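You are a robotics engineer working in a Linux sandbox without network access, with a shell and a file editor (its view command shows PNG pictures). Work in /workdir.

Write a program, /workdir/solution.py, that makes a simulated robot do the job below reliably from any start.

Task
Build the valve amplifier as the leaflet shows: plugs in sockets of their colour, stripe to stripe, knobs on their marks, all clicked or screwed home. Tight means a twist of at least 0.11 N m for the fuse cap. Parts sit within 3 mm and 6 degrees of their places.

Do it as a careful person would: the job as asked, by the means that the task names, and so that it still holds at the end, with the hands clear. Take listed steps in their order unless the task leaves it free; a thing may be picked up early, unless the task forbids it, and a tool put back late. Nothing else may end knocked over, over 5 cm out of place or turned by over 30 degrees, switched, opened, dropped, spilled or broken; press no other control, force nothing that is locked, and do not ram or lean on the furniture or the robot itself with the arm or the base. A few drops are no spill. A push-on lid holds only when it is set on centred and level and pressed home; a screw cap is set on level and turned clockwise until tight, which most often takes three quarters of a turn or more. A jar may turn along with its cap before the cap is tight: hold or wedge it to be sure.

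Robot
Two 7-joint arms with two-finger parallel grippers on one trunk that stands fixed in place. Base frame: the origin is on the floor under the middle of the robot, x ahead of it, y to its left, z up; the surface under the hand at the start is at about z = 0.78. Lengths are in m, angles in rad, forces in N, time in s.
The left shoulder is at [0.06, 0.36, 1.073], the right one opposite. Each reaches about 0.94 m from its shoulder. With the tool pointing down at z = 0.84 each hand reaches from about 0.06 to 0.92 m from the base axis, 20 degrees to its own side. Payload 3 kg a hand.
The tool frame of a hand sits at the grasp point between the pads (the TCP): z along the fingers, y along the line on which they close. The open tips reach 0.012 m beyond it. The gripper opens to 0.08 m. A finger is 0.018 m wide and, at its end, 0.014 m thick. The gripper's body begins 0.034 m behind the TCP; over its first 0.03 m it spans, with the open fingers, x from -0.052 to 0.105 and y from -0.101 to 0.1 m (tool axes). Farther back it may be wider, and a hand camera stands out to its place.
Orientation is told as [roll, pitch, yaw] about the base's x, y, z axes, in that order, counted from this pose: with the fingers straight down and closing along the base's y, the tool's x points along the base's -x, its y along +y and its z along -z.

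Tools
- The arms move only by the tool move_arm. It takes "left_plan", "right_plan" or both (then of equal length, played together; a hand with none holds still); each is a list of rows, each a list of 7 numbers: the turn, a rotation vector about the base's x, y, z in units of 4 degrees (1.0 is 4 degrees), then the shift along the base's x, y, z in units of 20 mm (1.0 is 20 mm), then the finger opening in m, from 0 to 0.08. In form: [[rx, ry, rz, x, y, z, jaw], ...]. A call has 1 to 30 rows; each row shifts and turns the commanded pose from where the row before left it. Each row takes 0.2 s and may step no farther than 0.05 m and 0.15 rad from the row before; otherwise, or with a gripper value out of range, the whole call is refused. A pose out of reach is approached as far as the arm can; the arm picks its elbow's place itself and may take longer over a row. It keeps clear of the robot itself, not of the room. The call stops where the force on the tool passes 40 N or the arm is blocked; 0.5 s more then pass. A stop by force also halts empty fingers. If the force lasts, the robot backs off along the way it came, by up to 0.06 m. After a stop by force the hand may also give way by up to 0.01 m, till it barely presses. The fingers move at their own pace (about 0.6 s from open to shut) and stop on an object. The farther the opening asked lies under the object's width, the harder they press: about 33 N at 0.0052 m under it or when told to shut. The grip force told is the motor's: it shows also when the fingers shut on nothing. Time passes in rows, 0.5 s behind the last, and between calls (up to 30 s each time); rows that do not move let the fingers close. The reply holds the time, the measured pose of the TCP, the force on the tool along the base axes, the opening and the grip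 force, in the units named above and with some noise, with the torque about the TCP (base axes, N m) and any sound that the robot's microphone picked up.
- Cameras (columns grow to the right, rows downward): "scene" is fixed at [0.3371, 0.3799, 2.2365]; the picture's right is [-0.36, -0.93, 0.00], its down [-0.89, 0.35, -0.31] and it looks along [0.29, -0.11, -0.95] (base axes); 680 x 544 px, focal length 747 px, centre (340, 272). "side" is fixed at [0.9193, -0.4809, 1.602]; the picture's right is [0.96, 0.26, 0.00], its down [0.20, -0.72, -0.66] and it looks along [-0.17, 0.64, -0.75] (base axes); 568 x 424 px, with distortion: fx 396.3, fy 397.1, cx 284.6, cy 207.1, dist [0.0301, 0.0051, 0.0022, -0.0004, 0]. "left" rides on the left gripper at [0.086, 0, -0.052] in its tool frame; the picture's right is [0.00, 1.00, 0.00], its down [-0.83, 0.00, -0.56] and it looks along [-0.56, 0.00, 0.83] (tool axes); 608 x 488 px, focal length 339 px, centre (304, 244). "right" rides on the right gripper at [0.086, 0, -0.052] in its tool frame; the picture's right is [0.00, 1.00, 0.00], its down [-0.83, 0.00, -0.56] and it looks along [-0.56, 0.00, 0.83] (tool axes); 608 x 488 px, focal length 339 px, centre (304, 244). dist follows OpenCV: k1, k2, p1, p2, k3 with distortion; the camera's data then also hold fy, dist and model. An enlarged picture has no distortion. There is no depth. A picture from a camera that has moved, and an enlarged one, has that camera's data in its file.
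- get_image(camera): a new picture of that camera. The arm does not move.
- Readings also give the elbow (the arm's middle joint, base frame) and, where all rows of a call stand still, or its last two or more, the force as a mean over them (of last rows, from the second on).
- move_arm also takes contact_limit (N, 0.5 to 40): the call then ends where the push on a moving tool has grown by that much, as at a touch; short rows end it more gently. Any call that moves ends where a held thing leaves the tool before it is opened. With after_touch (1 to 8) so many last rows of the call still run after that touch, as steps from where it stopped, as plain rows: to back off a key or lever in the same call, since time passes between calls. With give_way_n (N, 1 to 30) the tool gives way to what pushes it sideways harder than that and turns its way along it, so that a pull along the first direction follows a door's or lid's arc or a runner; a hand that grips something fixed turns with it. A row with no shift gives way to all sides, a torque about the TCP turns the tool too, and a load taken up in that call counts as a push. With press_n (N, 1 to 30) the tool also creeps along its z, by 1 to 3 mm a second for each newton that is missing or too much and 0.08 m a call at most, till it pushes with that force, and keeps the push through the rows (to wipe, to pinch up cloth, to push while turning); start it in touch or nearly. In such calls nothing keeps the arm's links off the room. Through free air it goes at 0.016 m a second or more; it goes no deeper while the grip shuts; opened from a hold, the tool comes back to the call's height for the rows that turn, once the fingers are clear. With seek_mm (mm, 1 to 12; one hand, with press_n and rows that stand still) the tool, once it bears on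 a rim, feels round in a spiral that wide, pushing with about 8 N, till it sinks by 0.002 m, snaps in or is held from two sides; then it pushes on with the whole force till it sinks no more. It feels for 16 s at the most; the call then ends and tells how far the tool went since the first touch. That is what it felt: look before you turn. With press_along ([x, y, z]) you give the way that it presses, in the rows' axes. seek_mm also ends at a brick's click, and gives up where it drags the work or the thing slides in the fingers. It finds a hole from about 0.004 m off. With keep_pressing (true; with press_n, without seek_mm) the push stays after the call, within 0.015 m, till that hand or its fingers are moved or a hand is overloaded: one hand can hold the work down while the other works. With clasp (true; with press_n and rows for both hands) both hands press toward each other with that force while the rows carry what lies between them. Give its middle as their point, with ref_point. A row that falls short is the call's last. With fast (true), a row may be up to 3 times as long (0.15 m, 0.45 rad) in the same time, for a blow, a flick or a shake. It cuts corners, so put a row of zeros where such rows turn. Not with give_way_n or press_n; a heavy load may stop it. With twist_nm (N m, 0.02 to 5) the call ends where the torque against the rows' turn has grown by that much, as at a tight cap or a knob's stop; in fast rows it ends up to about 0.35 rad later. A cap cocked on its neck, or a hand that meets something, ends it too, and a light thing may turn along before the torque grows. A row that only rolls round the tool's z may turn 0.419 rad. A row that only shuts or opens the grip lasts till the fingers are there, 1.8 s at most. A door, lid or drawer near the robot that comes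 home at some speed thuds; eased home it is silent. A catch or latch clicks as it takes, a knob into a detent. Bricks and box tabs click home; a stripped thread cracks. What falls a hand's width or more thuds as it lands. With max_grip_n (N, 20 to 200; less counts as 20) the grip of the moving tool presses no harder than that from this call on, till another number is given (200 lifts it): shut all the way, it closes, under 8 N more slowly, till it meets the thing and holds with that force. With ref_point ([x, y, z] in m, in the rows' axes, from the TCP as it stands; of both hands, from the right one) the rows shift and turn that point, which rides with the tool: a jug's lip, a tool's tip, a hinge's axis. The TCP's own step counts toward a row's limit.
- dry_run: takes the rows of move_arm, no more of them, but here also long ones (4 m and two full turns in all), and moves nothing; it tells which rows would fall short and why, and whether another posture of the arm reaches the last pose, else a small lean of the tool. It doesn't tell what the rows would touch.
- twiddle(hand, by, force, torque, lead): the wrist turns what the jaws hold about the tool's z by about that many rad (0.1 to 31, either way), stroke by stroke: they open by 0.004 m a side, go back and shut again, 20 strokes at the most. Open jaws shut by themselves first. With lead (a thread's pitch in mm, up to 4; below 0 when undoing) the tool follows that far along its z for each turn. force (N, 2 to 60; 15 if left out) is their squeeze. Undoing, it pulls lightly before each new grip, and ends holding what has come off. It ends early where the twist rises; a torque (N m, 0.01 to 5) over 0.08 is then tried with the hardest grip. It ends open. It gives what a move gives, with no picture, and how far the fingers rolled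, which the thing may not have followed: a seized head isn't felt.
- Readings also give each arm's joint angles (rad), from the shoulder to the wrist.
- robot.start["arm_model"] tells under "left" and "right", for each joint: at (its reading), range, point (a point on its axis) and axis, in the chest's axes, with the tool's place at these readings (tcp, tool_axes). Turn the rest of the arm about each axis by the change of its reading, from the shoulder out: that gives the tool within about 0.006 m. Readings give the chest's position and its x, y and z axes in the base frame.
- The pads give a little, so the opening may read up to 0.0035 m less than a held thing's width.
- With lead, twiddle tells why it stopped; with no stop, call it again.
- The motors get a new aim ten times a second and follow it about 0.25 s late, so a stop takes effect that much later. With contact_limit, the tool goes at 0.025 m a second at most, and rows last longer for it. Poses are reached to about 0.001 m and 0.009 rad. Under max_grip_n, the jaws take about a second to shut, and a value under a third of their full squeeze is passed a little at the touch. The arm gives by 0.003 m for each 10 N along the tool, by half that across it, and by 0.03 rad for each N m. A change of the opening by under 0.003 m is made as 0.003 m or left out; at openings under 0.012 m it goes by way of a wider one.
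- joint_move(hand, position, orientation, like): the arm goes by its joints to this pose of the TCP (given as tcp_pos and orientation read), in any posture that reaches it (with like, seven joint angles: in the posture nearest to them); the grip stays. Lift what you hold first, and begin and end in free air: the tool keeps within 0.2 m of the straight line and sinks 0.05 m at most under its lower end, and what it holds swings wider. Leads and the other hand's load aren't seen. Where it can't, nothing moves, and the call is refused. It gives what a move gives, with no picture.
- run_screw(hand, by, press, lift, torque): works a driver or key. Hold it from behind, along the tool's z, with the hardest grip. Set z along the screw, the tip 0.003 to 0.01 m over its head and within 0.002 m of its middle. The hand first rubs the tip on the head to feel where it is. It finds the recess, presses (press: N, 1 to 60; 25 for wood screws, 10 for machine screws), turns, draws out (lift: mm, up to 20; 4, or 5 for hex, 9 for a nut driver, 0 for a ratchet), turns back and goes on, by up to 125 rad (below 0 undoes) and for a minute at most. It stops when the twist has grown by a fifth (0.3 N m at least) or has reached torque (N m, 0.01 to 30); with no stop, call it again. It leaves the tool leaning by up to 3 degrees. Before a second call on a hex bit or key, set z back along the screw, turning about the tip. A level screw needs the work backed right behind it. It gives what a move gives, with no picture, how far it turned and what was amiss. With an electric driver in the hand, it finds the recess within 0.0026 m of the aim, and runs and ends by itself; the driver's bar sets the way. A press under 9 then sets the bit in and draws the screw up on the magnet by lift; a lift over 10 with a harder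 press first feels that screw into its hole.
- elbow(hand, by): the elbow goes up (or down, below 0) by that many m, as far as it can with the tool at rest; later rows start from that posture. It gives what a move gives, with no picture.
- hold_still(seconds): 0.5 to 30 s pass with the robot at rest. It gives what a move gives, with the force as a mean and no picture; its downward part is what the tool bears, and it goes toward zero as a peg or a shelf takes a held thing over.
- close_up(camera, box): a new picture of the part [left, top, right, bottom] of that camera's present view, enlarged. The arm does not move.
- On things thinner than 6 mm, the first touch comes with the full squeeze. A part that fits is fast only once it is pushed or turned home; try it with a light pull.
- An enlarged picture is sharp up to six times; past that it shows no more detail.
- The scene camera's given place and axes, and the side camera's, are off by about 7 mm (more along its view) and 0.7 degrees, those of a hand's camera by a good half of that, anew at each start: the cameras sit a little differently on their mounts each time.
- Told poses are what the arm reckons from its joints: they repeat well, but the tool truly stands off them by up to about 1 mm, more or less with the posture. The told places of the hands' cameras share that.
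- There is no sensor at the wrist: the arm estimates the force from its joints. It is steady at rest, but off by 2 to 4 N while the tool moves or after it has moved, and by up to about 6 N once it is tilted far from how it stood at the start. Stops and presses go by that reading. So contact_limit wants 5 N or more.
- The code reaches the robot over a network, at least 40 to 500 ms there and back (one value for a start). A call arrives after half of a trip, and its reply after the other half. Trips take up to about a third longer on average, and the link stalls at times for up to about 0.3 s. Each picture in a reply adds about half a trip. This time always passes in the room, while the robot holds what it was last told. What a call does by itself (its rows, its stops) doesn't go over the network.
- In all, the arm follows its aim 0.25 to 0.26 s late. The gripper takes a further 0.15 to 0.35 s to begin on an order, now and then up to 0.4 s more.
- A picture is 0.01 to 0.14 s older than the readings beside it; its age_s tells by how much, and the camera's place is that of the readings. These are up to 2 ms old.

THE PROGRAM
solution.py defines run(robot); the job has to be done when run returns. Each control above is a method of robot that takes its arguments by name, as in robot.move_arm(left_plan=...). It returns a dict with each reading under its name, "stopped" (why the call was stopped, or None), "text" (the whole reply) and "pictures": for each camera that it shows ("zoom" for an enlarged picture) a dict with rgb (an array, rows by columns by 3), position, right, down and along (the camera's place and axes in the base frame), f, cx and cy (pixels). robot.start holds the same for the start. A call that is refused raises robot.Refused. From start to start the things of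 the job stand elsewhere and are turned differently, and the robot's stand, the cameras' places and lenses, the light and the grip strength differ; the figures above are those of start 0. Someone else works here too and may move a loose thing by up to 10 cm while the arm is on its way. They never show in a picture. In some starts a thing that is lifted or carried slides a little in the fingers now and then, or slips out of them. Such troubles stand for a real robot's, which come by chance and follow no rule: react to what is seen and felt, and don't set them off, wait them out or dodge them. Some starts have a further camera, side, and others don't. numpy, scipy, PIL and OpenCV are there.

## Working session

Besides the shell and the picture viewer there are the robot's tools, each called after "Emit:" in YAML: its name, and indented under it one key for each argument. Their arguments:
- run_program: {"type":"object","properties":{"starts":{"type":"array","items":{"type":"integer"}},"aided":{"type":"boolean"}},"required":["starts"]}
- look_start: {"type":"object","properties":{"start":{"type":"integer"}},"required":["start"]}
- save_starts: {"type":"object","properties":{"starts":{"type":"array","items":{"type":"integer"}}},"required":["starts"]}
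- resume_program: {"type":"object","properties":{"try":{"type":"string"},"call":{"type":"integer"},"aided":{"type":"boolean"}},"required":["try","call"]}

Start 0 reads:
time_s: 0.0
left_tcp_pos: [0.4921, 0.4326, 1.112]
left_orientation: [-0.002, 0.002, 0.0]
left_ft_force: [0.0, 0.0, 0.0]
left_moment: [0.0, 0.0, 0.0]
left_width: 0.08
left_grasp_force: 0.0
left_joint angles: [-0.185, -0.36, 0.017, 2.344, 0.007, 1.159, -0.171]
left_elbow: [0.0268, 0.352, 1.3979]
right_tcp_pos: [0.658, -0.1349, 1.09]
right_orientation: [0.0, 0.0, 0.0]
right_ft_force: [0.0, 0.0, 0.0]
right_moment: [0.0, 0.0, 0.0]
right_width: 0.08
right_grasp_force: 0.1
right_joint angles: [0.271, 0.267, 0.101, 1.669, -0.028, 1.208, 0.379]
right_elbow: [0.214, -0.309, 1.3561]
chest position: [-0.0, -0.0001, 1.0729]
chest axes: [[1.0, 0.0, 0.0], [0.0, 1.0, 0.0], [0.0, 0.0, 1.0]]
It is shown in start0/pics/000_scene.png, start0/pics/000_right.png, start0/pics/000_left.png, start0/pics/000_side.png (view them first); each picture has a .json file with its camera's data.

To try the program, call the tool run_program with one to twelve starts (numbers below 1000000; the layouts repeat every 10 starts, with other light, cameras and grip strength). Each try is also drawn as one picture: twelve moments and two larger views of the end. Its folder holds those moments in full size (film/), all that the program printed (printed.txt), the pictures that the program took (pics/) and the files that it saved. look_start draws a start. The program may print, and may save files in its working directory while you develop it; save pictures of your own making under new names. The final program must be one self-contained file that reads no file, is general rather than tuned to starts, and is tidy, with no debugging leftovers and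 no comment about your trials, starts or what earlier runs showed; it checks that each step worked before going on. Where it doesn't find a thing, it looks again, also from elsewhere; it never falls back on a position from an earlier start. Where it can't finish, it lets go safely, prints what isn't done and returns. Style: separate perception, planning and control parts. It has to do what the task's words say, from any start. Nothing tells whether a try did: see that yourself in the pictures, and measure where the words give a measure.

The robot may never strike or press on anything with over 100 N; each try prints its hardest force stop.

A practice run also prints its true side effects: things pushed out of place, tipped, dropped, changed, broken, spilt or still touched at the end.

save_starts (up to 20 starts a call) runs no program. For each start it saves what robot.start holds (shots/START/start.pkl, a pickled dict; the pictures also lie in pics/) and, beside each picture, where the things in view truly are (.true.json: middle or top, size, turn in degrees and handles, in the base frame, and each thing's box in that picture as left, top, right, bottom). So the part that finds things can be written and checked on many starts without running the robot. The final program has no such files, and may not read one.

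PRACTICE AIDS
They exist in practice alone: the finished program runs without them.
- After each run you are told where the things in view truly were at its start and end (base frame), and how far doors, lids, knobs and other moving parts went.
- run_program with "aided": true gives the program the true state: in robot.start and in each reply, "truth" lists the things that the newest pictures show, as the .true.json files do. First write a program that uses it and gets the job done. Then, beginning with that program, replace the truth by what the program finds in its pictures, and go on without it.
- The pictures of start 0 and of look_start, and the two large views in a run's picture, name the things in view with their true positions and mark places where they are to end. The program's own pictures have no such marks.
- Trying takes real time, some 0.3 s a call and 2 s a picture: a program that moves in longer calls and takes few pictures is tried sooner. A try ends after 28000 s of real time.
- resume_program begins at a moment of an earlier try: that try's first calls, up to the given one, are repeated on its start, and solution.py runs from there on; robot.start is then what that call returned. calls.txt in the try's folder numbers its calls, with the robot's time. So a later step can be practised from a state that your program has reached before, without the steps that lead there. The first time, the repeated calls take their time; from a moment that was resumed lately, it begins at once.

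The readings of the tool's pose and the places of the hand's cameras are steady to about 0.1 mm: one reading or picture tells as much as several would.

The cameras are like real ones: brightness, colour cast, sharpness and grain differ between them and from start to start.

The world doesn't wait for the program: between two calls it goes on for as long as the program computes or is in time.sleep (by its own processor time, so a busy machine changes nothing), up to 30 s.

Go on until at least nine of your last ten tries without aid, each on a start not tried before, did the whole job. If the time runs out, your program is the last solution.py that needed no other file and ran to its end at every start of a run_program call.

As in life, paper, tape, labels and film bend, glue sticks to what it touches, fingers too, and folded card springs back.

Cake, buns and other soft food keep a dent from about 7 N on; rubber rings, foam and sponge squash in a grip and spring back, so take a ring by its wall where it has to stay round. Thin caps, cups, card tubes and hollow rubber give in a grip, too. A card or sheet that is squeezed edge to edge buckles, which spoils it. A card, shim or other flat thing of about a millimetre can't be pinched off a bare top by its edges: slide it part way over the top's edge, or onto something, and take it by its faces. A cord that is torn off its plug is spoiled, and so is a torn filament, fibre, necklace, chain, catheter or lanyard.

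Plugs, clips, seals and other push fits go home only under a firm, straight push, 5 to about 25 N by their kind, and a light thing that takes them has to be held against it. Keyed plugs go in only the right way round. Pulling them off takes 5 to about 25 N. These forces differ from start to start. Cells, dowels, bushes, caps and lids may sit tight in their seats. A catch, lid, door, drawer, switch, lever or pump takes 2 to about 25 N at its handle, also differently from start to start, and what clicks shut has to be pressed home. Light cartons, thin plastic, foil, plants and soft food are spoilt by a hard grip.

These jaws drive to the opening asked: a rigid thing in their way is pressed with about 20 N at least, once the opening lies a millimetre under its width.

```bash
cd /workdir && ls -laR . | head -50 && cat start0/pics/*.json | head -150; nproc; free -g; python3 -V
```

```text
.:
total 16
drwxr-xr-x  4 agent agent 4096 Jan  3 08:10 .
drwxr-xr-x 22 root  root  4096 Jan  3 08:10 ..
drwxr-xr-x  2 agent agent 4096 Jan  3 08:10 pics
drwxr-xr-x  3 agent agent 4096 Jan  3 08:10 start0

./pics:
total 8
drwxr-xr-x 2 agent agent 4096 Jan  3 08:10 .
drwxr-xr-x 4 agent agent 4096 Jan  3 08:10 ..

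./start0:
total 12
drwxr-xr-x 3 agent agent 4096 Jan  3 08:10 .
drwxr-xr-x 4 agent agent 4096 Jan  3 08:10 ..
drwxr-xr-x 2 agent agent 4096 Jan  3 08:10 pics

./start0/pics:
total 2020
drwxr-xr-x 2 agent agent   4096 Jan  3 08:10 .
drwxr-xr-x 3 agent agent   4096 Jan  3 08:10 ..
-rw-r--r-- 1 agent agent    195 Jan  1  1970 000_left.json
-rw-r--r-- 1 agent agent 489241 Jan  1  1970 000_left.png
-rw-r--r-- 1 agent agent    195 Jan  1  1970 000_right.json
-rw-r--r-- 1 agent agent 442111 Jan  1  1970 000_right.png
-rw-r--r-- 1 agent agent    198 Jan  1  1970 000_scene.json
-rw-r--r-- 1 agent agent 699352 Jan  1  1970 000_scene.png
-rw-r--r-- 1 agent agent    275 Jan  1  1970 000_side.json
-rw-r--r-- 1 agent agent 407668 Jan  1  1970 000_side.png
{"position": [0.4051, 0.4316, 1.1648], "right": [-0.0024, 1.0, -0.0024], "down": [0.828, 0.0033, 0.5607], "along": [0.5607, -0.0006, -0.828], "f": 339.1, "cx": 304.0, "cy": 244.0, "age_s": 0.043}{"position": [0.5716, -0.1359, 1.1429], "right": [-0.0011, 1.0, -0.0014], "down": [0.827, 0.0017, 0.5621], "along": [0.5621, -0.0005, -0.827], "f": 339.1, "cx": 304.0, "cy": 244.0, "age_s": 0.03}{"position": [0.3371, 0.3799, 2.2365], "right": [-0.3634, -0.9316, 0.0], "down": [-0.8869, 0.3459, -0.3062], "along": [0.2853, -0.1113, -0.952], "f": 747.3, "cx": 340.0, "cy": 272.0, "age_s": 0.065}{"position": [0.9193, -0.4809, 1.602], "right": [0.9643, 0.2649, 0.0], "down": [0.1991, -0.7248, -0.6596], "along": [-0.1747, 0.6361, -0.7516], "f": 396.3, "cx": 284.6, "cy": 207.1, "fy": 397.1, "dist": [0.0301, 0.0051, 0.0022, -0.0004, 0], "model": "radial", "age_s": 0.065}2
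               total        used        free      shared  buff/cache   available
Mem:               3           0           3           0           0           3
Swap:              0           0           0
Python 3.13.15
```

View /workdir/start0/pics/000_scene.png

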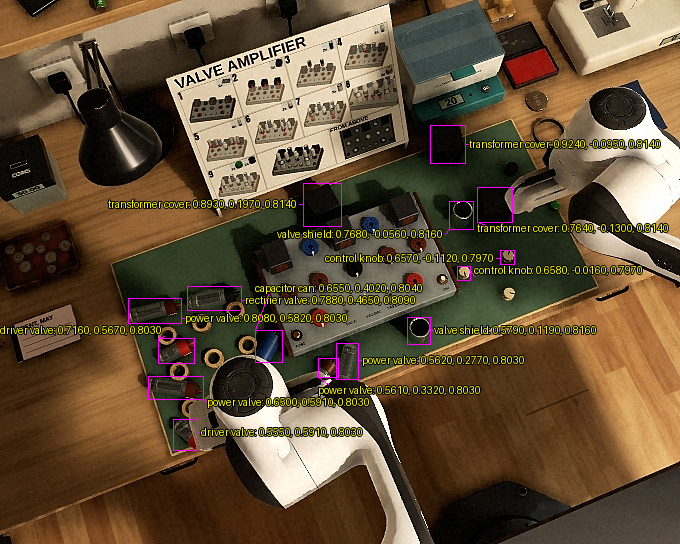

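View /workdir/start0/pics/000_right.png

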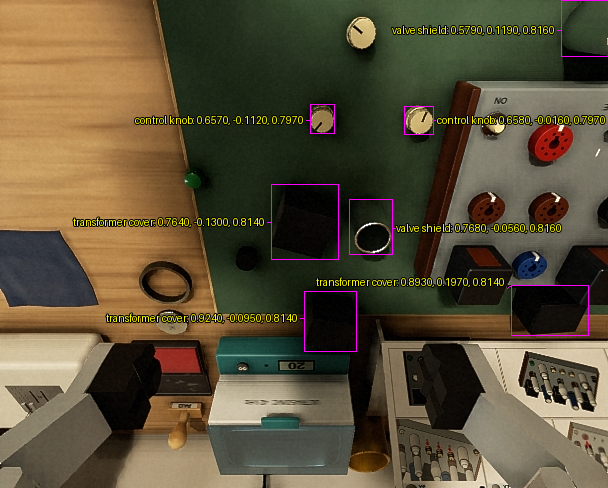

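View /workdir/start0/pics/000_left.png

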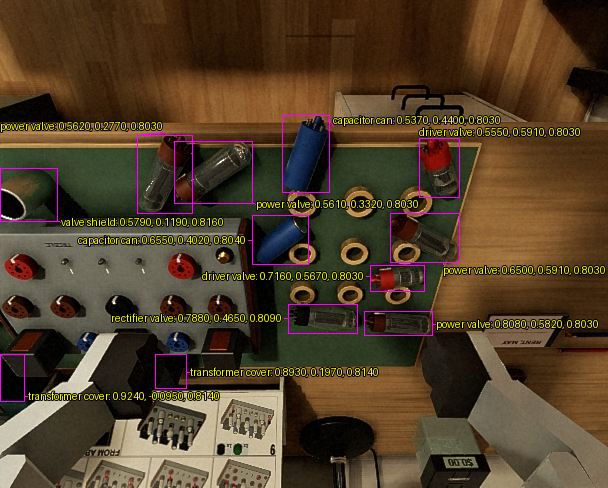

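View /workdir/start0/pics/000_side.png

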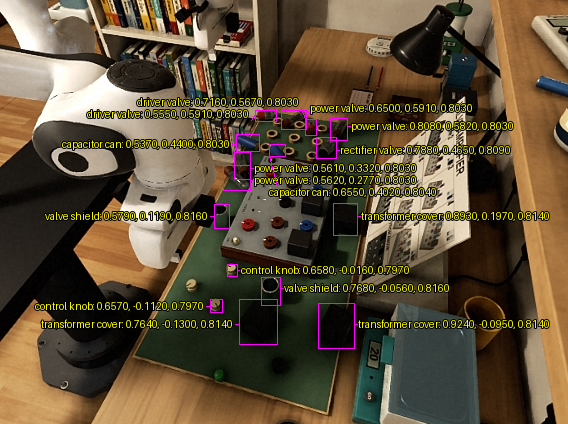

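Emit:
save_starts:
  starts: [0,1,2,3,4,5,6,7,8,9,10,11,12,13,14,15,16,17,18,19]

```text
shots/0: start.pkl, pics/000_scene.true.json, pics/000_right.true.json, pics/000_left.true.json, pics/000_side.true.json
shots/1: start.pkl, pics/000_scene.true.json, pics/000_right.true.json, pics/000_left.true.json, pics/000_side.true.json
shots/2: start.pkl, pics/000_scene.true.json, pics/000_right.true.json, pics/000_left.true.json, pics/000_side.true.json
shots/3: start.pkl, pics/000_scene.true.json, pics/000_right.true.json, pics/000_left.true.json, pics/000_side.true.json
shots/4: start.pkl, pics/000_scene.true.json, pics/000_right.true.json, pics/000_left.true.json, pics/000_side.true.json
shots/5: start.pkl, pics/000_scene.true.json, pics/000_right.true.json, pics/000_left.true.json, pics/000_side.true.json
shots/6: start.pkl, pics/000_scene.true.json, pics/000_right.true.json, pics/000_left.true.json, pics/000_side.true.json
shots/7: start.pkl, pics/000_scene.true.json, pics/000_right.true.json, pics/000_left.true.json, pics/000_side.true.json
shots/8: start.pkl, pics/000_scene.true.json, pics/000_right.true.json, pics/000_left.true.json, pics/000_side.true.json
shots/9: start.pkl, pics/000_scene.true.json, pics/000_right.true.json, pics/000_left.true.json, pics/000_side.true.json
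shots/10: start.pkl, pics/000_scene.true.json, pics/000_right.true.json, pics/000_left.true.json, pics/000_side.true.json
shots/11: start.pkl, pics/000_scene.true.json, pics/000_right.true.json, pics/000_left.true.json, pics/000_side.true.json
shots/12: start.pkl, pics/000_scene.true.json, pics/000_right.true.json, pics/000_left.true.json, pics/000_side.true.json
shots/13: start.pkl, pics/000_scene.true.json, pics/000_right.true.json, pics/000_left.true.json, pics/000_side.true.json
shots/14: start.pkl, pics/000_scene.true.json, pics/000_right.true.json, pics/000_left.true.json, pics/000_side.true.json
shots/15: start.pkl, pics/000_scene.true.json, pics/000_right.true.json, pics/000_left.true.json, pics/000_side.true.json
shots/16: start.pkl, pics/000_scene.true.json, pics/000_right.true.json, pics/000_left.true.json, pics/000_side.true.json
shots/17: start.pkl, pics/000_scene.true.json, pics/000_right.true.json, pics/000_left.true.json, pics/000_side.true.json
shots/18: start.pkl, pics/000_scene.true.json, pics/000_right.true.json, pics/000_left.true.json, pics/000_side.true.json
shots/19: start.pkl, pics/000_scene.true.json, pics/000_right.true.json, pics/000_left.true.json, pics/000_side.true.json
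```

```bash
cd /workdir && ls -la shots/0 shots/0/pics; cat shots/0/pics/000_scene.true.json; python3 -c "
import pickle
d=pickle.load(open('shots/0/start.pkl','rb'))
for k,v in d.items():
    if k=='pictures':
        for c,p in v.items(): print(c,{a:(b.shape if hasattr(b,'shape') else b) for a,b in p.items()})
    else: print(k,v)
"; pip list 2>/dev/null
```

```text
shots/0:
total 3548
drwxr-xr-x  3 agent agent    4096 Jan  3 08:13 .
drwxr-xr-x 22 agent agent    4096 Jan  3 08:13 ..
drwxr-xr-x  2 agent agent    4096 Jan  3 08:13 pics
-rw-r--r--  1 agent agent 3617583 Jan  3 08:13 start.pkl

shots/0/pics:
total 2060
drwxr-xr-x 2 agent agent   4096 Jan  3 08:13 .
drwxr-xr-x 3 agent agent   4096 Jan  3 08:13 ..
-rw-r--r-- 1 agent agent    195 Jan  1  1970 000_left.json
-rw-r--r-- 1 agent agent 498572 Jan  1  1970 000_left.png
-rw-r--r-- 1 agent agent   2711 Jan  1  1970 000_left.true.json
-rw-r--r-- 1 agent agent    195 Jan  1  1970 000_right.json
-rw-r--r-- 1 agent agent 455814 Jan  1  1970 000_right.png
-rw-r--r-- 1 agent agent   2569 Jan  1  1970 000_right.true.json
-rw-r--r-- 1 agent agent    198 Jan  1  1970 000_scene.json
-rw-r--r-- 1 agent agent 701121 Jan  1  1970 000_scene.png
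-rw-r--r-- 1 agent agent   2804 Jan  1  1970 000_scene.true.json
-rw-r--r-- 1 agent agent    275 Jan  1  1970 000_side.json
-rw-r--r-- 1 agent agent 404321 Jan  1  1970 000_side.png
-rw-r--r-- 1 agent agent   2833 Jan  1  1970 000_side.true.json
{"time_s": 0.0, "things": [{"name": "transformer cover", "centre": [0.924, -0.095, 0.814], "size": [0.054, 0.058, 0.052], "yaw": 167.0, "tilt": 0, "foot_top_z": [0.788, 0.84], "box": [430, 125, 465, 163]}, {"name": "transformer cover", "centre": [0.764, -0.13, 0.814], "size": [0.054, 0.058, 0.052], "yaw": -18.0, "tilt": 0, "foot_top_z": [0.788, 0.84], "box": [477, 187, 512, 222]}, {"name": "transformer cover", "centre": [0.893, 0.197, 0.814], "size": [0.054, 0.058, 0.052], "yaw": -174.0, "tilt": 0, "foot_top_z": [0.788, 0.84], "box": [303, 183, 341, 226]}, {"name": "valve shield", "centre": [0.768, -0.056, 0.816], "size": [0.039, 0.037, 0.056], "yaw": 98.0, "tilt": 0, "foot_top_z": [0.788, 0.844], "box": [449, 201, 473, 229]}, {"name": "valve shield", "centre": [0.579, 0.119, 0.816], "size": [0.039, 0.037, 0.056], "yaw": -125.0, "tilt": 0, "foot_top_z": [0.788, 0.844], "box": [407, 317, 430, 344]}, {"name": "power valve", "centre": [0.562, 0.277, 0.803], "size": [0.031, 0.031, 0.106], "yaw": 46.0, "tilt": 91, "foot_top_z": [0.786, 0.82], "box": [336, 343, 358, 379]}, {"name": "power valve", "centre": [0.561, 0.332, 0.803], "size": [0.031, 0.031, 0.106], "yaw": -156.0, "tilt": 91, "foot_top_z": [0.786, 0.82], "box": [318, 358, 338, 377]}, {"name": "power valve", "centre": [0.65, 0.591, 0.803], "size": [0.031, 0.031, 0.106], "yaw": -21.0, "tilt": 91, "foot_top_z": [0.786, 0.82], "box": [148, 376, 203, 399]}, {"name": "power valve", "centre": [0.808, 0.582, 0.803], "size": [0.031, 0.031, 0.106], "yaw": 170.0, "tilt": 91, "foot_top_z":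 [0.784, 0.822], "box": [128, 298, 181, 323]}, {"name": "rectifier valve", "centre": [0.788, 0.465, 0.809], "size": [0.042, 0.041, 0.106], "yaw": 169.0, "tilt": 92, "foot_top_z": [0.786, 0.832], "box": [187, 286, 241, 310]}, {"name": "driver valve", "centre": [0.716, 0.567, 0.803], "size": [0.031, 0.031, 0.074], "yaw": 174.0, "tilt": 92, "foot_top_z": [0.783, 0.823], "box": [158, 338, 194, 363]}, {"name": "driver valve", "centre": [0.555, 0.591, 0.803], "size": [0.031, 0.031, 0.074], "yaw": 108.0, "tilt": 92, "foot_top_z": [0.783, 0.823], "box": [173, 419, 197, 450]}, {"name": "capacitor can", "centre": [0.655, 0.402, 0.804], "size": [0.031, 0.031, 0.082], "yaw": -139.0, "tilt": 90, "foot_top_z": [0.784, 0.823], "box": [255, 330, 282, 362]}, {"name": "capacitor can", "centre": [0.537, 0.44, 0.803], "size": [0.031, 0.031, 0.082], "yaw": 73.0, "tilt": 90, "foot_top_z": [0.785, 0.822]}, {"name": "control knob", "centre": [0.658, -0.016, 0.797], "size": [0.024, 0.024, 0.019], "yaw": 75.0, "tilt": 0, "foot_top_z": [0.788, 0.807], "box": [457, 266, 470, 280]}, {"name": "control knob", "centre": [0.657, -0.112, 0.797], "size": [0.024, 0.024, 0.019], "yaw": -130.0, "tilt": 0, "foot_top_z": [0.788, 0.807], "box": [500, 250, 514, 264]}]}stopped None
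text time_s: 0.0
left_tcp_pos: [0.4921, 0.4326, 1.112]
left_orientation: [-0.002, 0.002, 0.0]
left_ft_force: [0.0, 0.0, 0.0]
left_moment: [0.0, 0.0, 0.0]
left_width: 0.08
left_grasp_force: 0.0
left_joint angles: [-0.185, -0.36, 0.017, 2.344, 0.007, 1.159, -0.171]
left_elbow: [0.0268, 0.352, 1.3979]
right_tcp_pos: [0.658, -0.1349, 1.09]
right_orientation: [0.0, 0.0, 0.0]
right_ft_force: [0.0, 0.0, 0.0]
right_moment: [0.0, 0.0, 0.0]
right_width: 0.08
right_grasp_force: 0.1
right_joint angles: [0.271, 0.267, 0.101, 1.669, -0.028, 1.208, 0.379]
right_elbow: [0.214, -0.309, 1.3561]
chest position: [-0.0, -0.0001, 1.0729]
chest axes: [[1.0, 0.0, 0.0], [0.0, 1.0, 0.0], [0.0, 0.0, 1.0]]
time_s 0.0
left_tcp_pos [0.4921, 0.4326, 1.112]
left_orientation [-0.002, 0.002, 0.0]
left_ft_force [0.0, 0.0, 0.0]
left_moment [0.0, 0.0, 0.0]
left_width 0.08
left_grasp_force 0.0
left_joint angles [-0.185, -0.36, 0.017, 2.344, 0.007, 1.159, -0.171]
left_elbow [0.0268, 0.352, 1.3979]
right_tcp_pos [0.658, -0.1349, 1.09]
right_orientation [0.0, 0.0, 0.0]
right_ft_force [0.0, 0.0, 0.0]
right_moment [0.0, 0.0, 0.0]
right_width 0.08
right_grasp_force 0.1
right_joint angles [0.271, 0.267, 0.101, 1.669, -0.028, 1.208, 0.379]
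right_elbow [0.214, -0.309, 1.3561]
chest position [-0.0, -0.0001, 1.0729]
chest axes [[1.0, 0.0, 0.0], [0.0, 1.0, 0.0], [0.0, 0.0, 1.0]]
scene {'position': (3,), 'right': (3,), 'down': (3,), 'along': (3,), 'f': 747.3, 'cx': 340.0, 'cy': 272.0, 'age_s': 0.065, 'rgb': (544, 680, 3)}
right {'position': (3,), 'right': (3,), 'down': (3,), 'along': (3,), 'f': 339.1, 'cx': 304.0, 'cy': 244.0, 'age_s': 0.03, 'rgb': (488, 608, 3)}
left {'position': (3,), 'right': (3,), 'down': (3,), 'along': (3,), 'f': 339.1, 'cx': 304.0, 'cy': 244.0, 'age_s': 0.043, 'rgb': (488, 608, 3)}
side {'position': (3,), 'right': (3,), 'down': (3,), 'along': (3,), 'f': 396.3, 'cx': 284.6, 'cy': 207.1, 'fy': 397.1, 'dist': (5,), 'model': 'radial', 'age_s': 0.065, 'rgb': (424, 568, 3)}
arm_model {'left': {'at': [-0.18535, -0.36024, 0.01693, 2.34415, 0.00733, 1.1589, -0.17191], 'range': [[-2.86234, 2.86234], [-1.72788, 1.72788], [-2.86234, 2.86234], [0.10472, 3.03687], [-2.86234, 2.86234], [-0.57596, 3.12414], [-3.64774, 2.07694]], 'point': [[0.06, 0.36, 0.0], [0.06, 0.36, 0.0], [-0.0495, 0.3395, 0.2957], [0.0266, 0.3523, 0.3248], [0.4058, 0.4178, 0.2462], [0.4058, 0.4178, 0.2462], [0.4924, 0.4328, 0.139]], 'axis': [[0.0, 0.0, -1.0], [-0.1844, 0.9829, 0.0], [0.3465, 0.065, -0.9358], [-0.1689, 0.9856, 0.0059], [-0.9023, -0.157, 0.4015], [-0.1717, 0.9851, -0.0007], [0.0011, 0.0009, 1.0]], 'slides': [False, False, False, False, False, False, False], 'tcp': [0.4923, 0.4327, 0.039], 'tool_axes': [[-1.0, -0.0007, 0.0011], [-0.0007, 1.0, -0.0009], [-0.0011, -0.0009, -1.0]]}, 'right': {'at': [0.27035, 0.26686, 0.10105, 1.66836, -0.02862, 1.20759, 0.37839], 'range': [[-2.86234, 2.86234], [-1.72788, 1.72788], [-2.86234, 2.86234], [0.10472, 3.03687], [-2.86234, 2.86234], [-0.57596, 3.12414], [-3.64774, 2.07694]], 'point':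 [[0.06, -0.36, 0.0], [0.06, -0.36, 0.0], [0.1403, -0.3377, 0.3048], [0.2144, -0.3086, 0.2832], [0.5761, -0.1675, 0.2239], [0.5761, -0.1675, 0.2239], [0.6579, -0.135, 0.1169]], 'axis': [[0.0, 0.0, 1.0], [-0.2671, 0.9637, 0.0], [0.2541, 0.0704, 0.9646], [-0.3595, 0.9328, 0.0266], [0.8689, 0.345, -0.3551], [-0.369, 0.9294, -0.0001], [0.0003, 0.0, -1.0]], 'slides': [False, False, False, False, False, False, False], 'tcp': [0.658, -0.135, 0.0169], 'tool_axes': [[-1.0, 0.0004, -0.0003], [0.0004, 1.0, 0.0], [0.0003, 0.0, -1.0]]}}
```

```bash
cd /workdir && python3 -c "
import cv2,numpy as np,scipy
print(cv2.__version__,np.__version__,scipy.__version__)
for k in range(3):
    ims=[cv2.imread(f'shots/{i}/pics/000_scene.png') for i in range(4*k,4*k+4)]
    cv2.imwrite(f'/tmp/m{k}.png',np.vstack([np.hstack(ims[:2]),np.hstack(ims[2:])]))
"; python3 -c "import torch" ; python3 -c "import mujoco"; python3 -c "import matplotlib"; python3 -c "import numba"; which gcc g++ cc; python3 -c "import sklearn"; df -h /workdir
```

```text
4.12.0 2.3.5 1.16.1
Filesystem      Size  Used Avail Use% Mounted on
/dev/vda        252G  1.5G   80G   2% /Traceback (most recent call last):
  File "<string>", line 1, in <module>
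    import torch
ModuleNotFoundError: No module named 'torch'
Traceback (most recent call last):
  File "<string>", line 1, in <module>
    import matplotlib
ModuleNotFoundError: No module named 'matplotlib'
Traceback (most recent call last):
  File "<string>", line 1, in <module>
    import numba
ModuleNotFoundError: No module named 'numba'
which: no gcc in (/usr/local/sbin:/usr/local/bin:/usr/sbin:/usr/bin:/sbin:/bin)
which: no g++ in (/usr/local/sbin:/usr/local/bin:/usr/sbin:/usr/bin:/sbin:/bin)
which: no cc in (/usr/local/sbin:/usr/local/bin:/usr/sbin:/usr/bin:/sbin:/bin)
Traceback (most recent call last):
  File "<string>", line 1, in <module>
    import sklearn
ModuleNotFoundError: No module named 'sklearn'
```

View /tmp/m0.png

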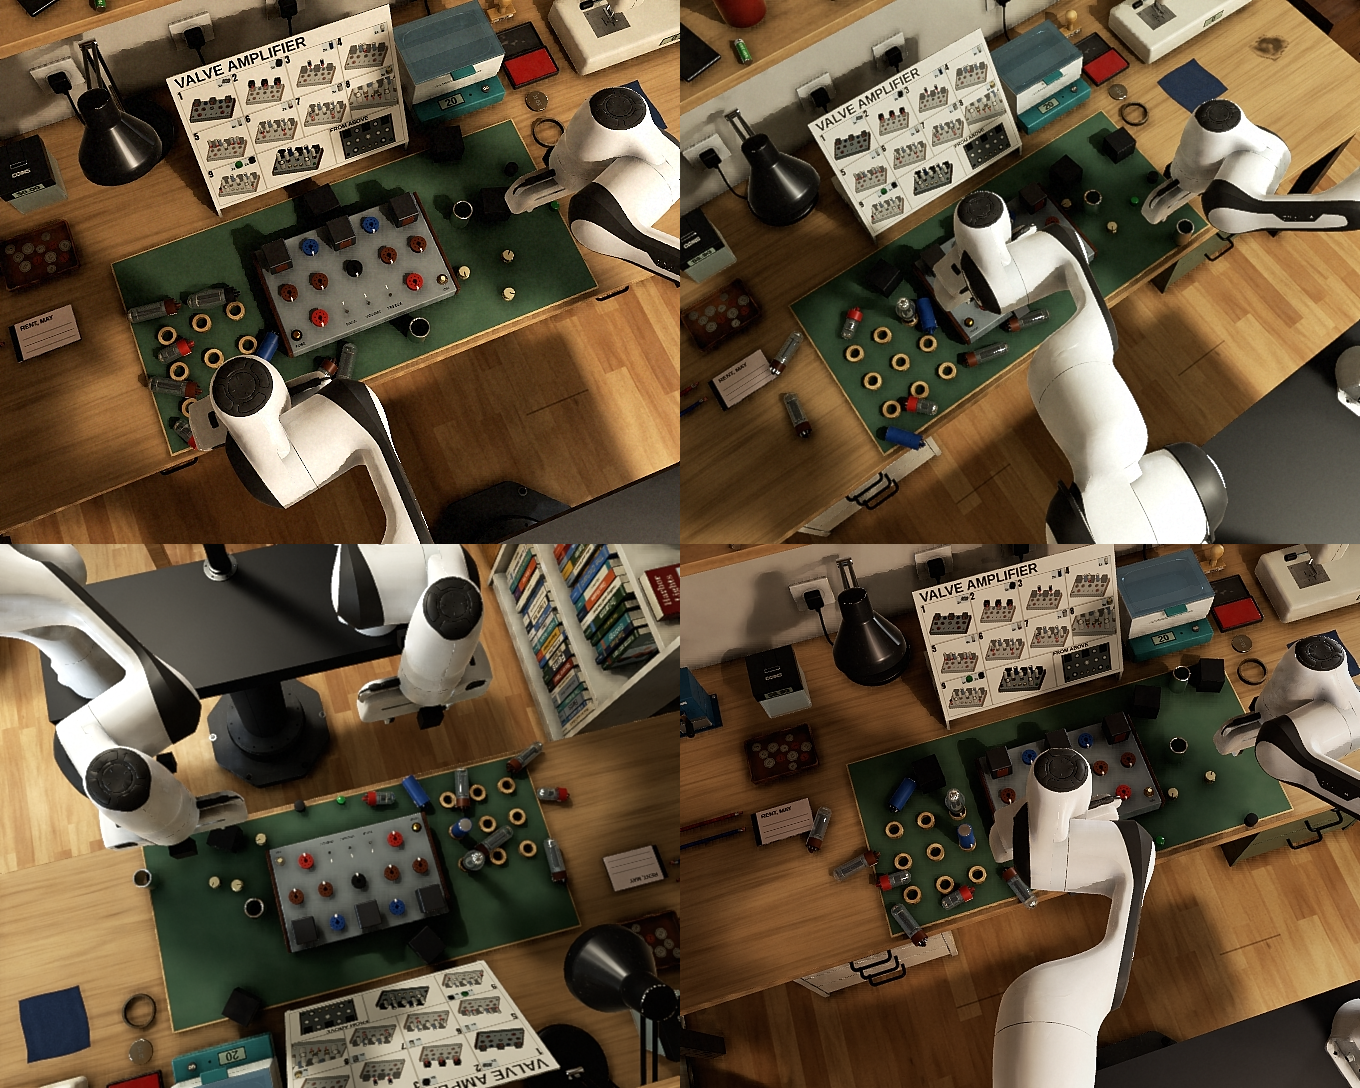

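View /tmp/m1.png

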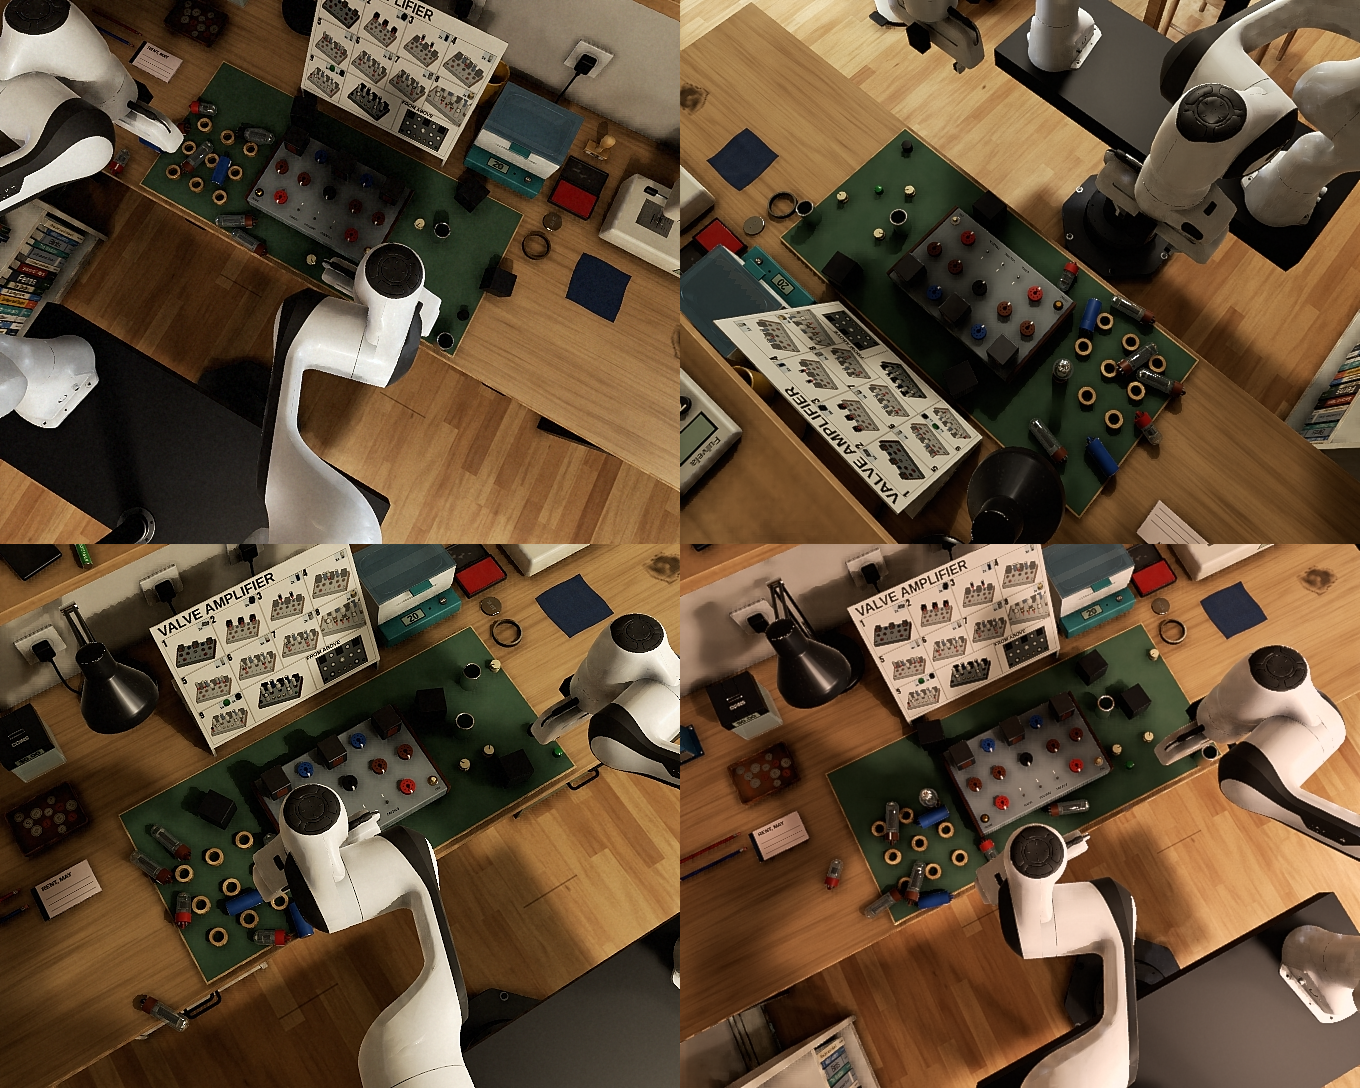

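View /tmp/m2.png

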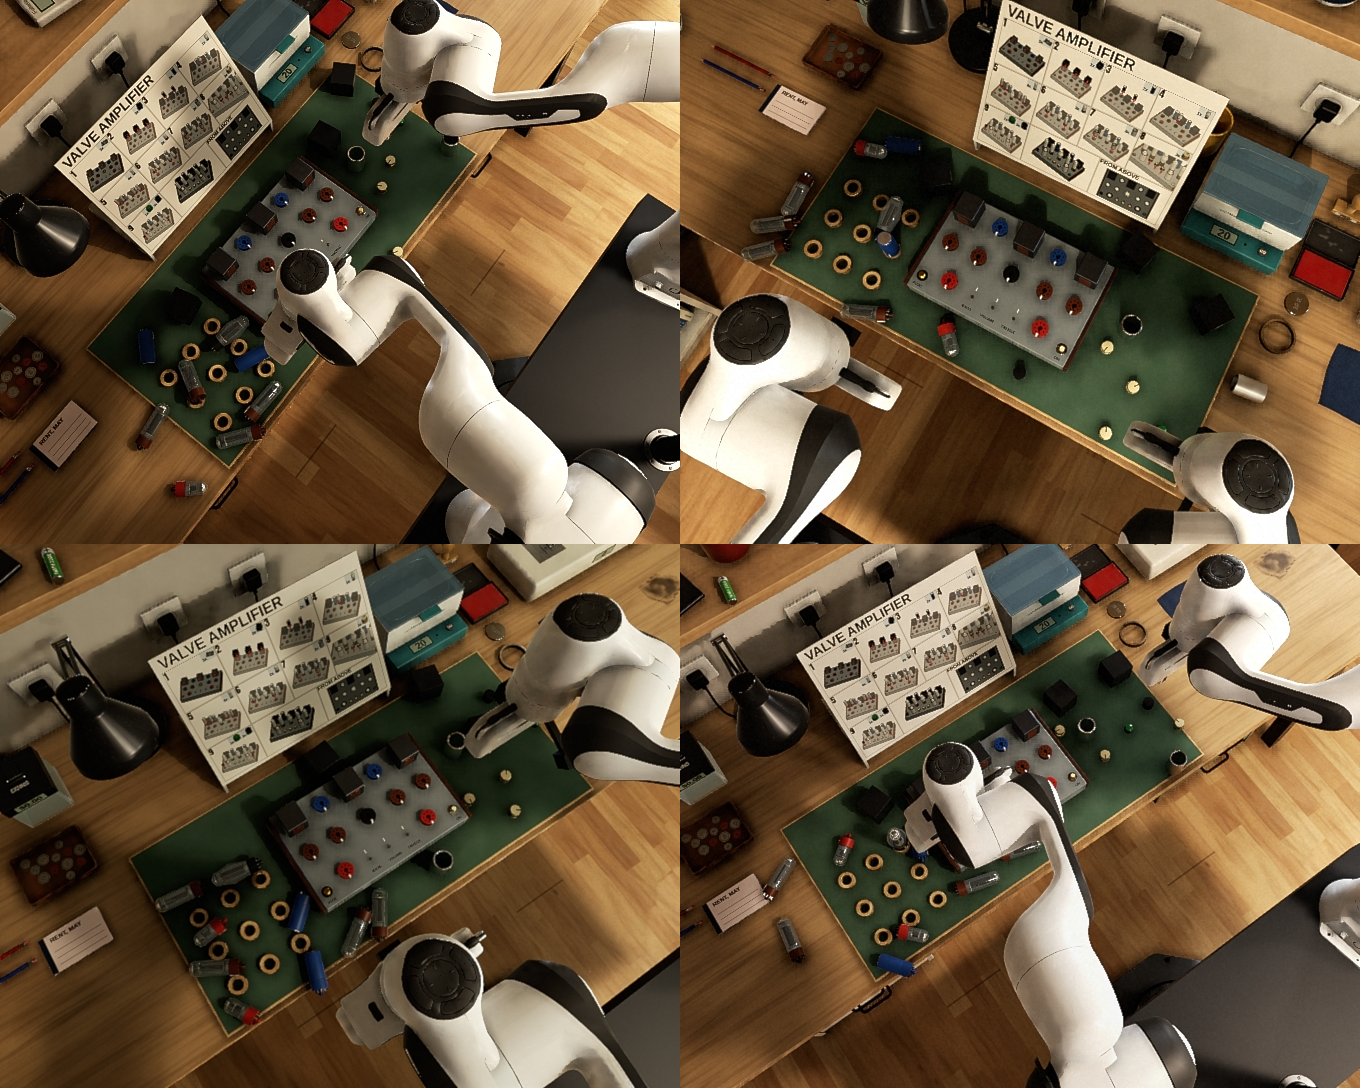

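```bash
cd /workdir && cat > /tmp/t.py <<'E'
import json,glob,pickle
for s in range(0,10):
    seen={}
    for ss in (s,):
      for f in glob.glob(f'shots/{ss}/pics/*.true.json'):
        for t in json.load(open(f))['things']:
            k=(t['name'],tuple(t.get('centre',t.get('top',[]))))
            seen[k]=t
    d=pickle.load(open(f'shots/{s}/start.pkl','rb'))
    print('---',s,d['left_tcp_pos'],d['right_tcp_pos'],d['chest position'])
    for k in sorted(seen):
        t=dict(seen[k]);t.pop('box',None)
        if s==0: print(t)
        else: print(t['name'][:9],t.get('centre'),t['yaw'],t['tilt'],end=' | ')
    print()
E
python3 /tmp/t.py
cat > solution.py <<'E'
import numpy as np, cv2
def run(robot):
    def sv(n,r,c='zoom'):
        cv2.imwrite(n+'.png', r['pictures'][c]['rgb'][:,:,::-1])
    r=robot.close_up(camera='scene', box=[160,0,420,220]); sv('leaf',r)
    print({k:(v.shape if hasattr(v,'shape') and v.ndim>1 else v) for k,v in r['pictures']['zoom'].items()}, r.keys(), r['text'])
    r=robot.close_up(camera='scene', box=[170,50,290,150]); sv('leaf1',r)
    r=robot.close_up(camera='scene', box=[280,10,400,110]); sv('leaf2',r)
    r=robot.close_up(camera='scene', box=[190,110,310,210]); sv('leaf3',r)
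    r=robot.close_up(camera='scene', box=[290,80,410,180]); sv('leaf4',r)
    r=robot.close_up(camera='scene', box=[240,180,470,370]); sv('ch',r)
E
```

```text
--- 0 [0.4921, 0.4326, 1.112] [0.658, -0.1349, 1.09] [-0.0, -0.0001, 1.0729]
{'name': 'capacitor can', 'centre': [0.537, 0.44, 0.803], 'size': [0.031, 0.031, 0.082], 'yaw': 73.0, 'tilt': 90, 'foot_top_z': [0.785, 0.822]}
{'name': 'capacitor can', 'centre': [0.655, 0.402, 0.804], 'size': [0.031, 0.031, 0.082], 'yaw': -139.0, 'tilt': 90, 'foot_top_z': [0.784, 0.823]}
{'name': 'control knob', 'centre': [0.657, -0.112, 0.797], 'size': [0.024, 0.024, 0.019], 'yaw': -130.0, 'tilt': 0, 'foot_top_z': [0.788, 0.807]}
{'name': 'control knob', 'centre': [0.658, -0.016, 0.797], 'size': [0.024, 0.024, 0.019], 'yaw': 75.0, 'tilt': 0, 'foot_top_z': [0.788, 0.807]}
{'name': 'driver valve', 'centre': [0.555, 0.591, 0.803], 'size': [0.031, 0.031, 0.074], 'yaw': 108.0, 'tilt': 92, 'foot_top_z': [0.783, 0.823]}
{'name': 'driver valve', 'centre': [0.716, 0.567, 0.803], 'size': [0.031, 0.031, 0.074], 'yaw': 174.0, 'tilt': 92, 'foot_top_z': [0.783, 0.823]}
{'name': 'power valve', 'centre': [0.561, 0.332, 0.803], 'size': [0.031, 0.031, 0.106], 'yaw': -156.0, 'tilt': 91, 'foot_top_z': [0.786, 0.82]}
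{'name': 'power valve', 'centre': [0.562, 0.277, 0.803], 'size': [0.031, 0.031, 0.106], 'yaw': 46.0, 'tilt': 91, 'foot_top_z': [0.786, 0.82]}
{'name': 'power valve', 'centre': [0.65, 0.591, 0.803], 'size': [0.031, 0.031, 0.106], 'yaw': -21.0, 'tilt': 91, 'foot_top_z': [0.786, 0.82]}
{'name': 'power valve', 'centre': [0.808, 0.582, 0.803], 'size': [0.031, 0.031, 0.106], 'yaw': 170.0, 'tilt': 91, 'foot_top_z': [0.784, 0.822]}
{'name': 'rectifier valve', 'centre': [0.788, 0.465, 0.809], 'size': [0.042, 0.041, 0.106], 'yaw': 169.0, 'tilt': 92, 'foot_top_z': [0.786, 0.832]}
{'name': 'transformer cover', 'centre': [0.764, -0.13, 0.814], 'size': [0.054, 0.058, 0.052], 'yaw': -18.0, 'tilt': 0, 'foot_top_z': [0.788, 0.84]}
{'name': 'transformer cover', 'centre': [0.893, 0.197, 0.814], 'size': [0.054, 0.058, 0.052], 'yaw': -174.0, 'tilt': 0, 'foot_top_z': [0.788, 0.84]}
{'name': 'transformer cover', 'centre': [0.924, -0.095, 0.814], 'size': [0.054, 0.058, 0.052], 'yaw': 167.0, 'tilt': 0, 'foot_top_z': [0.788, 0.84]}
{'name': 'valve shield', 'centre': [0.579, 0.119, 0.816], 'size': [0.039, 0.037, 0.056], 'yaw': -125.0, 'tilt': 0, 'foot_top_z': [0.788, 0.844]}
{'name': 'valve shield', 'centre': [0.768, -0.056, 0.816], 'size': [0.039, 0.037, 0.056], 'yaw': 98.0, 'tilt': 0, 'foot_top_z': [0.788, 0.844]}

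--- 1 [0.6156, 0.2497, 1.0689] [0.5404, -0.1563, 1.0509] [-0.0, 0.0, 1.0729]
capacitor [0.531, 0.532, 0.803] 129.0 89 | capacitor [0.728, 0.354, 0.804] -110.0 90 | control k [0.661, -0.114, 0.797] 54.0 0 | control k [0.771, -0.065, 0.797] -5.0 0 | driver va [0.572, 0.472, 0.803] -78.0 92 | driver va [0.814, 0.494, 0.803] 26.0 92 | power val [0.582, 0.298, 0.803] -19.0 91 | power val [0.591, 0.179, 0.803] -20.0 91 | power val [0.709, 0.69, 0.795] 81.0 91 | power val [0.842, 0.645, 0.795] -152.0 90 | rectifier [0.752, 0.385, 0.842] -72.0 0 | transform [0.819, -0.263, 0.814] -1.0 0 | transform [0.832, -0.11, 0.814] -83.0 0 | transform [0.857, 0.382, 0.814] 19.0 0 | valve shi [0.549, -0.23, 0.816] -167.0 0 | valve shi [0.732, -0.11, 0.816] -90.0 0 | 
--- 2 [0.5106, 0.2851, 1.1412] [0.6143, -0.1207, 1.1227] [0.0001, -0.0, 1.0728]
capacitor [0.571, 0.32, 0.804] -72.0 90 | capacitor [0.677, 0.385, 0.831] -66.0 0 | control k [0.657, -0.162, 0.797] -130.0 0 | control k [0.675, -0.117, 0.797] -4.0 0 | driver va [0.561, 0.233, 0.803] 158.0 92 | driver va [0.646, 0.623, 0.797] 43.0 87 | power val [0.549, 0.583, 0.803] -162.0 92 | power val [0.588, 0.422, 0.803] -110.0 91 | power val [0.72, 0.452, 0.803] -161.0 91 | power val [0.794, 0.573, 0.803] -97.0 91 | rectifier [0.752, 0.385, 0.842] -72.0 0 | transform [0.567, -0.119, 0.814] 152.0 0 | transform [0.895, 0.245, 0.814] -62.0 0 | transform [0.922, -0.154, 0.814] -40.0 0 | valve shi [0.618, -0.3, 0.816] -47.0 0 | valve shi [0.735, -0.085, 0.816] 92.0 0 | 
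--- 3 [0.5081, 0.1652, 1.1442] [0.5973, -0.2664, 1.0743] [0.0001, -0.0003, 1.0729]
capacitor [0.677, 0.285, 0.831] -66.0 0 | capacitor [0.82, 0.391, 0.804] 43.0 90 | control k [0.645, -0.169, 0.797] 57.0 0 | control k [0.657, -0.262, 0.797] -130.0 0 | driver va [0.566, 0.336, 0.803] -180.0 92 | driver va [0.642, 0.454, 0.803] -12.0 92 | power val [0.54, 0.446, 0.802] 111.0 90 | power val [0.548, 0.211, 0.803] -77.0 91 | power val [0.699, 0.518, 0.8] 155.0 97 | power val [0.803, 0.579, 0.795] -119.0 91 | rectifier [0.752, 0.285, 0.842] -72.0 0 | transform [0.847, 0.32, 0.814] -85.0 0 | transform [0.868, -0.193, 0.814] 154.0 0 | transform [0.887, -0.358, 0.814] 69.0 0 | valve shi [0.732, -0.21, 0.816] -90.0 0 | valve shi [0.897, -0.286, 0.816] -88.0 0 | 
--- 4 [0.5688, 0.2729, 1.155] [0.5145, -0.2339, 1.089] [-0.0, 0.0001, 1.0728]
capacitor [0.644, 0.458, 0.801] 144.0 98 | capacitor [0.666, 0.268, 0.803] 101.0 90 | control k [0.644, -0.269, 0.797] 136.0 0 | control k [0.786, -0.238, 0.797] 72.0 0 | driver va [0.558, 0.513, 0.795] -87.0 92 | driver va [0.787, 0.402, 0.803] 8.0 92 | power val [0.536, 0.105, 0.803] 174.0 91 | power val [0.569, 0.164, 0.803] -153.0 91 | power val [0.662, 0.341, 0.803] -101.0 91 | power val [0.7, 0.441, 0.803] 151.0 101 | rectifier [0.787, 0.242, 0.807] 14.0 85 | transform [0.742, -0.469, 0.813] -172.0 13 | transform [0.902, 0.161, 0.814] 17.0 0 | transform [0.91, -0.317, 0.814] -16.0 0 | valve shi [0.551, -0.416, 0.816] 171.0 0 | valve shi [0.782, -0.292, 0.816] -103.0 0 | 
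--- 5 [0.5532, 0.2077, 1.1539] [0.5032, -0.295, 1.1317] [-0.0, -0.0, 1.073]
capacitor [0.62, 0.206, 0.804] -69.0 90 | capacitor [0.825, 0.396, 0.804] 167.0 90 | control k [0.657, -0.312, 0.797] -130.0 0 | control k [0.783, -0.284, 0.797] 34.0 0 | driver va [0.575, 0.109, 0.803] 91.0 92 | driver va [0.72, 0.436, 0.802] 141.0 97 | power val [0.542, 0.266, 0.803] 7.0 91 | power val [0.625, 0.336, 0.803] 81.0 91 | power val [0.63, 0.404, 0.803] 14.0 91 | power val [0.873, 0.302, 0.803] -13.0 91 | rectifier [0.752, 0.235, 0.842] -72.0 0 | transform [0.573, -0.129, 0.814] -2.0 0 | transform [0.9, -0.272, 0.814] -80.0 0 | transform [0.9, 0.09, 0.814] 68.0 0 | valve shi [0.732, -0.26, 0.816] -90.0 0 | valve shi [0.856, -0.435, 0.816] 100.0 0 | 
--- 6 [0.5403, 0.265, 1.1545] [0.5494, -0.2571, 1.0987] [0.0, -0.0001, 1.073]
capacitor [0.551, 0.315, 0.803] -103.0 90 | capacitor [0.635, 0.392, 0.804] 174.0 90 | control k [0.657, -0.212, 0.797] -130.0 0 | control k [0.657, -0.15, 0.797] -60.0 0 | driver va [0.545, 0.383, 0.803] 137.0 92 | driver va [0.684, 0.51, 0.803] 49.0 92 | power val [0.525, 0.635, 0.795] -62.0 92 | power val [0.58, 0.081, 0.803] -23.0 91 | power val [0.795, 0.525, 0.803] -62.0 91 | power val [0.822, 0.467, 0.803] 106.0 91 | rectifier [0.682, 0.295, 0.807] 87.0 85 | transform [0.592, -0.229, 0.814] -8.0 0 | transform [0.807, -0.159, 0.814] -24.0 0 | transform [0.833, 0.352, 0.814] 122.0 0 | valve shi [0.728, -0.191, 0.816] 96.0 0 | valve shi [0.819, -0.27, 0.816] 151.0 0 | 
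--- 7 [0.5356, 0.1655, 1.0732] [0.5995, -0.2127, 1.1145] [-0.0001, 0.0001, 1.0731]
capacitor [0.589, 0.376, 0.803] -15.0 90 | capacitor [0.769, 0.301, 0.803] 0.0 90 | control k [0.707, -0.262, 0.797] -130.0 0 | control k [0.715, -0.176, 0.797] -171.0 0 | driver va [0.631, 0.214, 0.803] -97.0 92 | driver va [0.752, 0.566, 0.795] 44.0 92 | power val [0.637, 0.485, 0.803] 176.0 93 | power val [0.641, 0.002, 0.803] -22.0 91 | power val [0.644, 0.402, 0.814] 62.0 105 | power val [0.799, 0.392, 0.803] -115.0 91 | rectifier [0.802, 0.285, 0.842] -72.0 0 | transform [0.8, -0.27, 0.814] -85.0 0 | transform [0.928, -0.22, 0.814] -171.0 0 | transform [0.951, 0.213, 0.814] -14.0 0 | valve shi [0.599, -0.356, 0.816] -91.0 0 | valve shi [0.82, -0.196, 0.816] 59.0 0 | 
--- 8 [0.5356, 0.2844, 1.0796] [0.6373, -0.1076, 1.1354] [0.0001, 0.0001, 1.073]
capacitor [0.637, 0.381, 0.804] 157.0 90 | capacitor [0.835, 0.502, 0.804] -132.0 90 | control k [0.657, -0.1, 0.797] -60.0 0 | control k [0.681, -0.165, 0.797] 7.0 0 | driver va [0.548, 0.186, 0.803] -175.0 92 | driver va [0.57, 0.667, 0.795] 151.0 92 | power val [0.552, 0.524, 0.803] 139.0 91 | power val [0.562, 0.443, 0.803] 178.0 90 | power val [0.705, 0.501, 0.811] 62.0 102 | power val [0.711, 0.622, 0.799] 30.0 84 | rectifier [0.711, 0.377, 0.807] -12.0 85 | transform [0.827, 0.391, 0.814] 12.0 0 | transform [0.832, -0.11, 0.814] -83.0 0 | transform [0.895, -0.263, 0.814] 30.0 0 | valve shi [0.595, -0.276, 0.816] -36.0 0 | valve shi [0.742, -0.114, 0.816] 95.0 0 | 
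--- 9 [0.4398, 0.3906, 1.1312] [0.5512, -0.0984, 1.0507] [-0.0001, -0.0, 1.0729]
capacitor [0.675, 0.532, 0.831] -68.0 0 | capacitor [0.882, 0.634, 0.804] 19.0 90 | control k [0.657, -0.012, 0.797] -130.0 0 | control k [0.702, 0.064, 0.797] 78.0 0 | driver va [0.574, 0.342, 0.803] -57.0 92 | driver va [0.842, 0.689, 0.803] 4.0 92 | power val [0.54, 0.508, 0.803] 29.0 91 | power val [0.556, 0.756, 0.8] -110.0 98 | power val [0.611, 0.771, 0.799] 33.0 96 | power val [0.686, 0.771, 0.795] -87.0 91 | rectifier [0.723, 0.57, 0.807] 99.0 84 | transform [0.847, 0.525, 0.814] 39.0 0 | transform [0.85, -0.084, 0.814] -126.0 0 | transform [0.897, 0.094, 0.814] -16.0 0 | valve shi [0.753, 0.044, 0.816] 94.0 0 | valve shi [0.758, -0.205, 0.799] 6.0 90 | 
```

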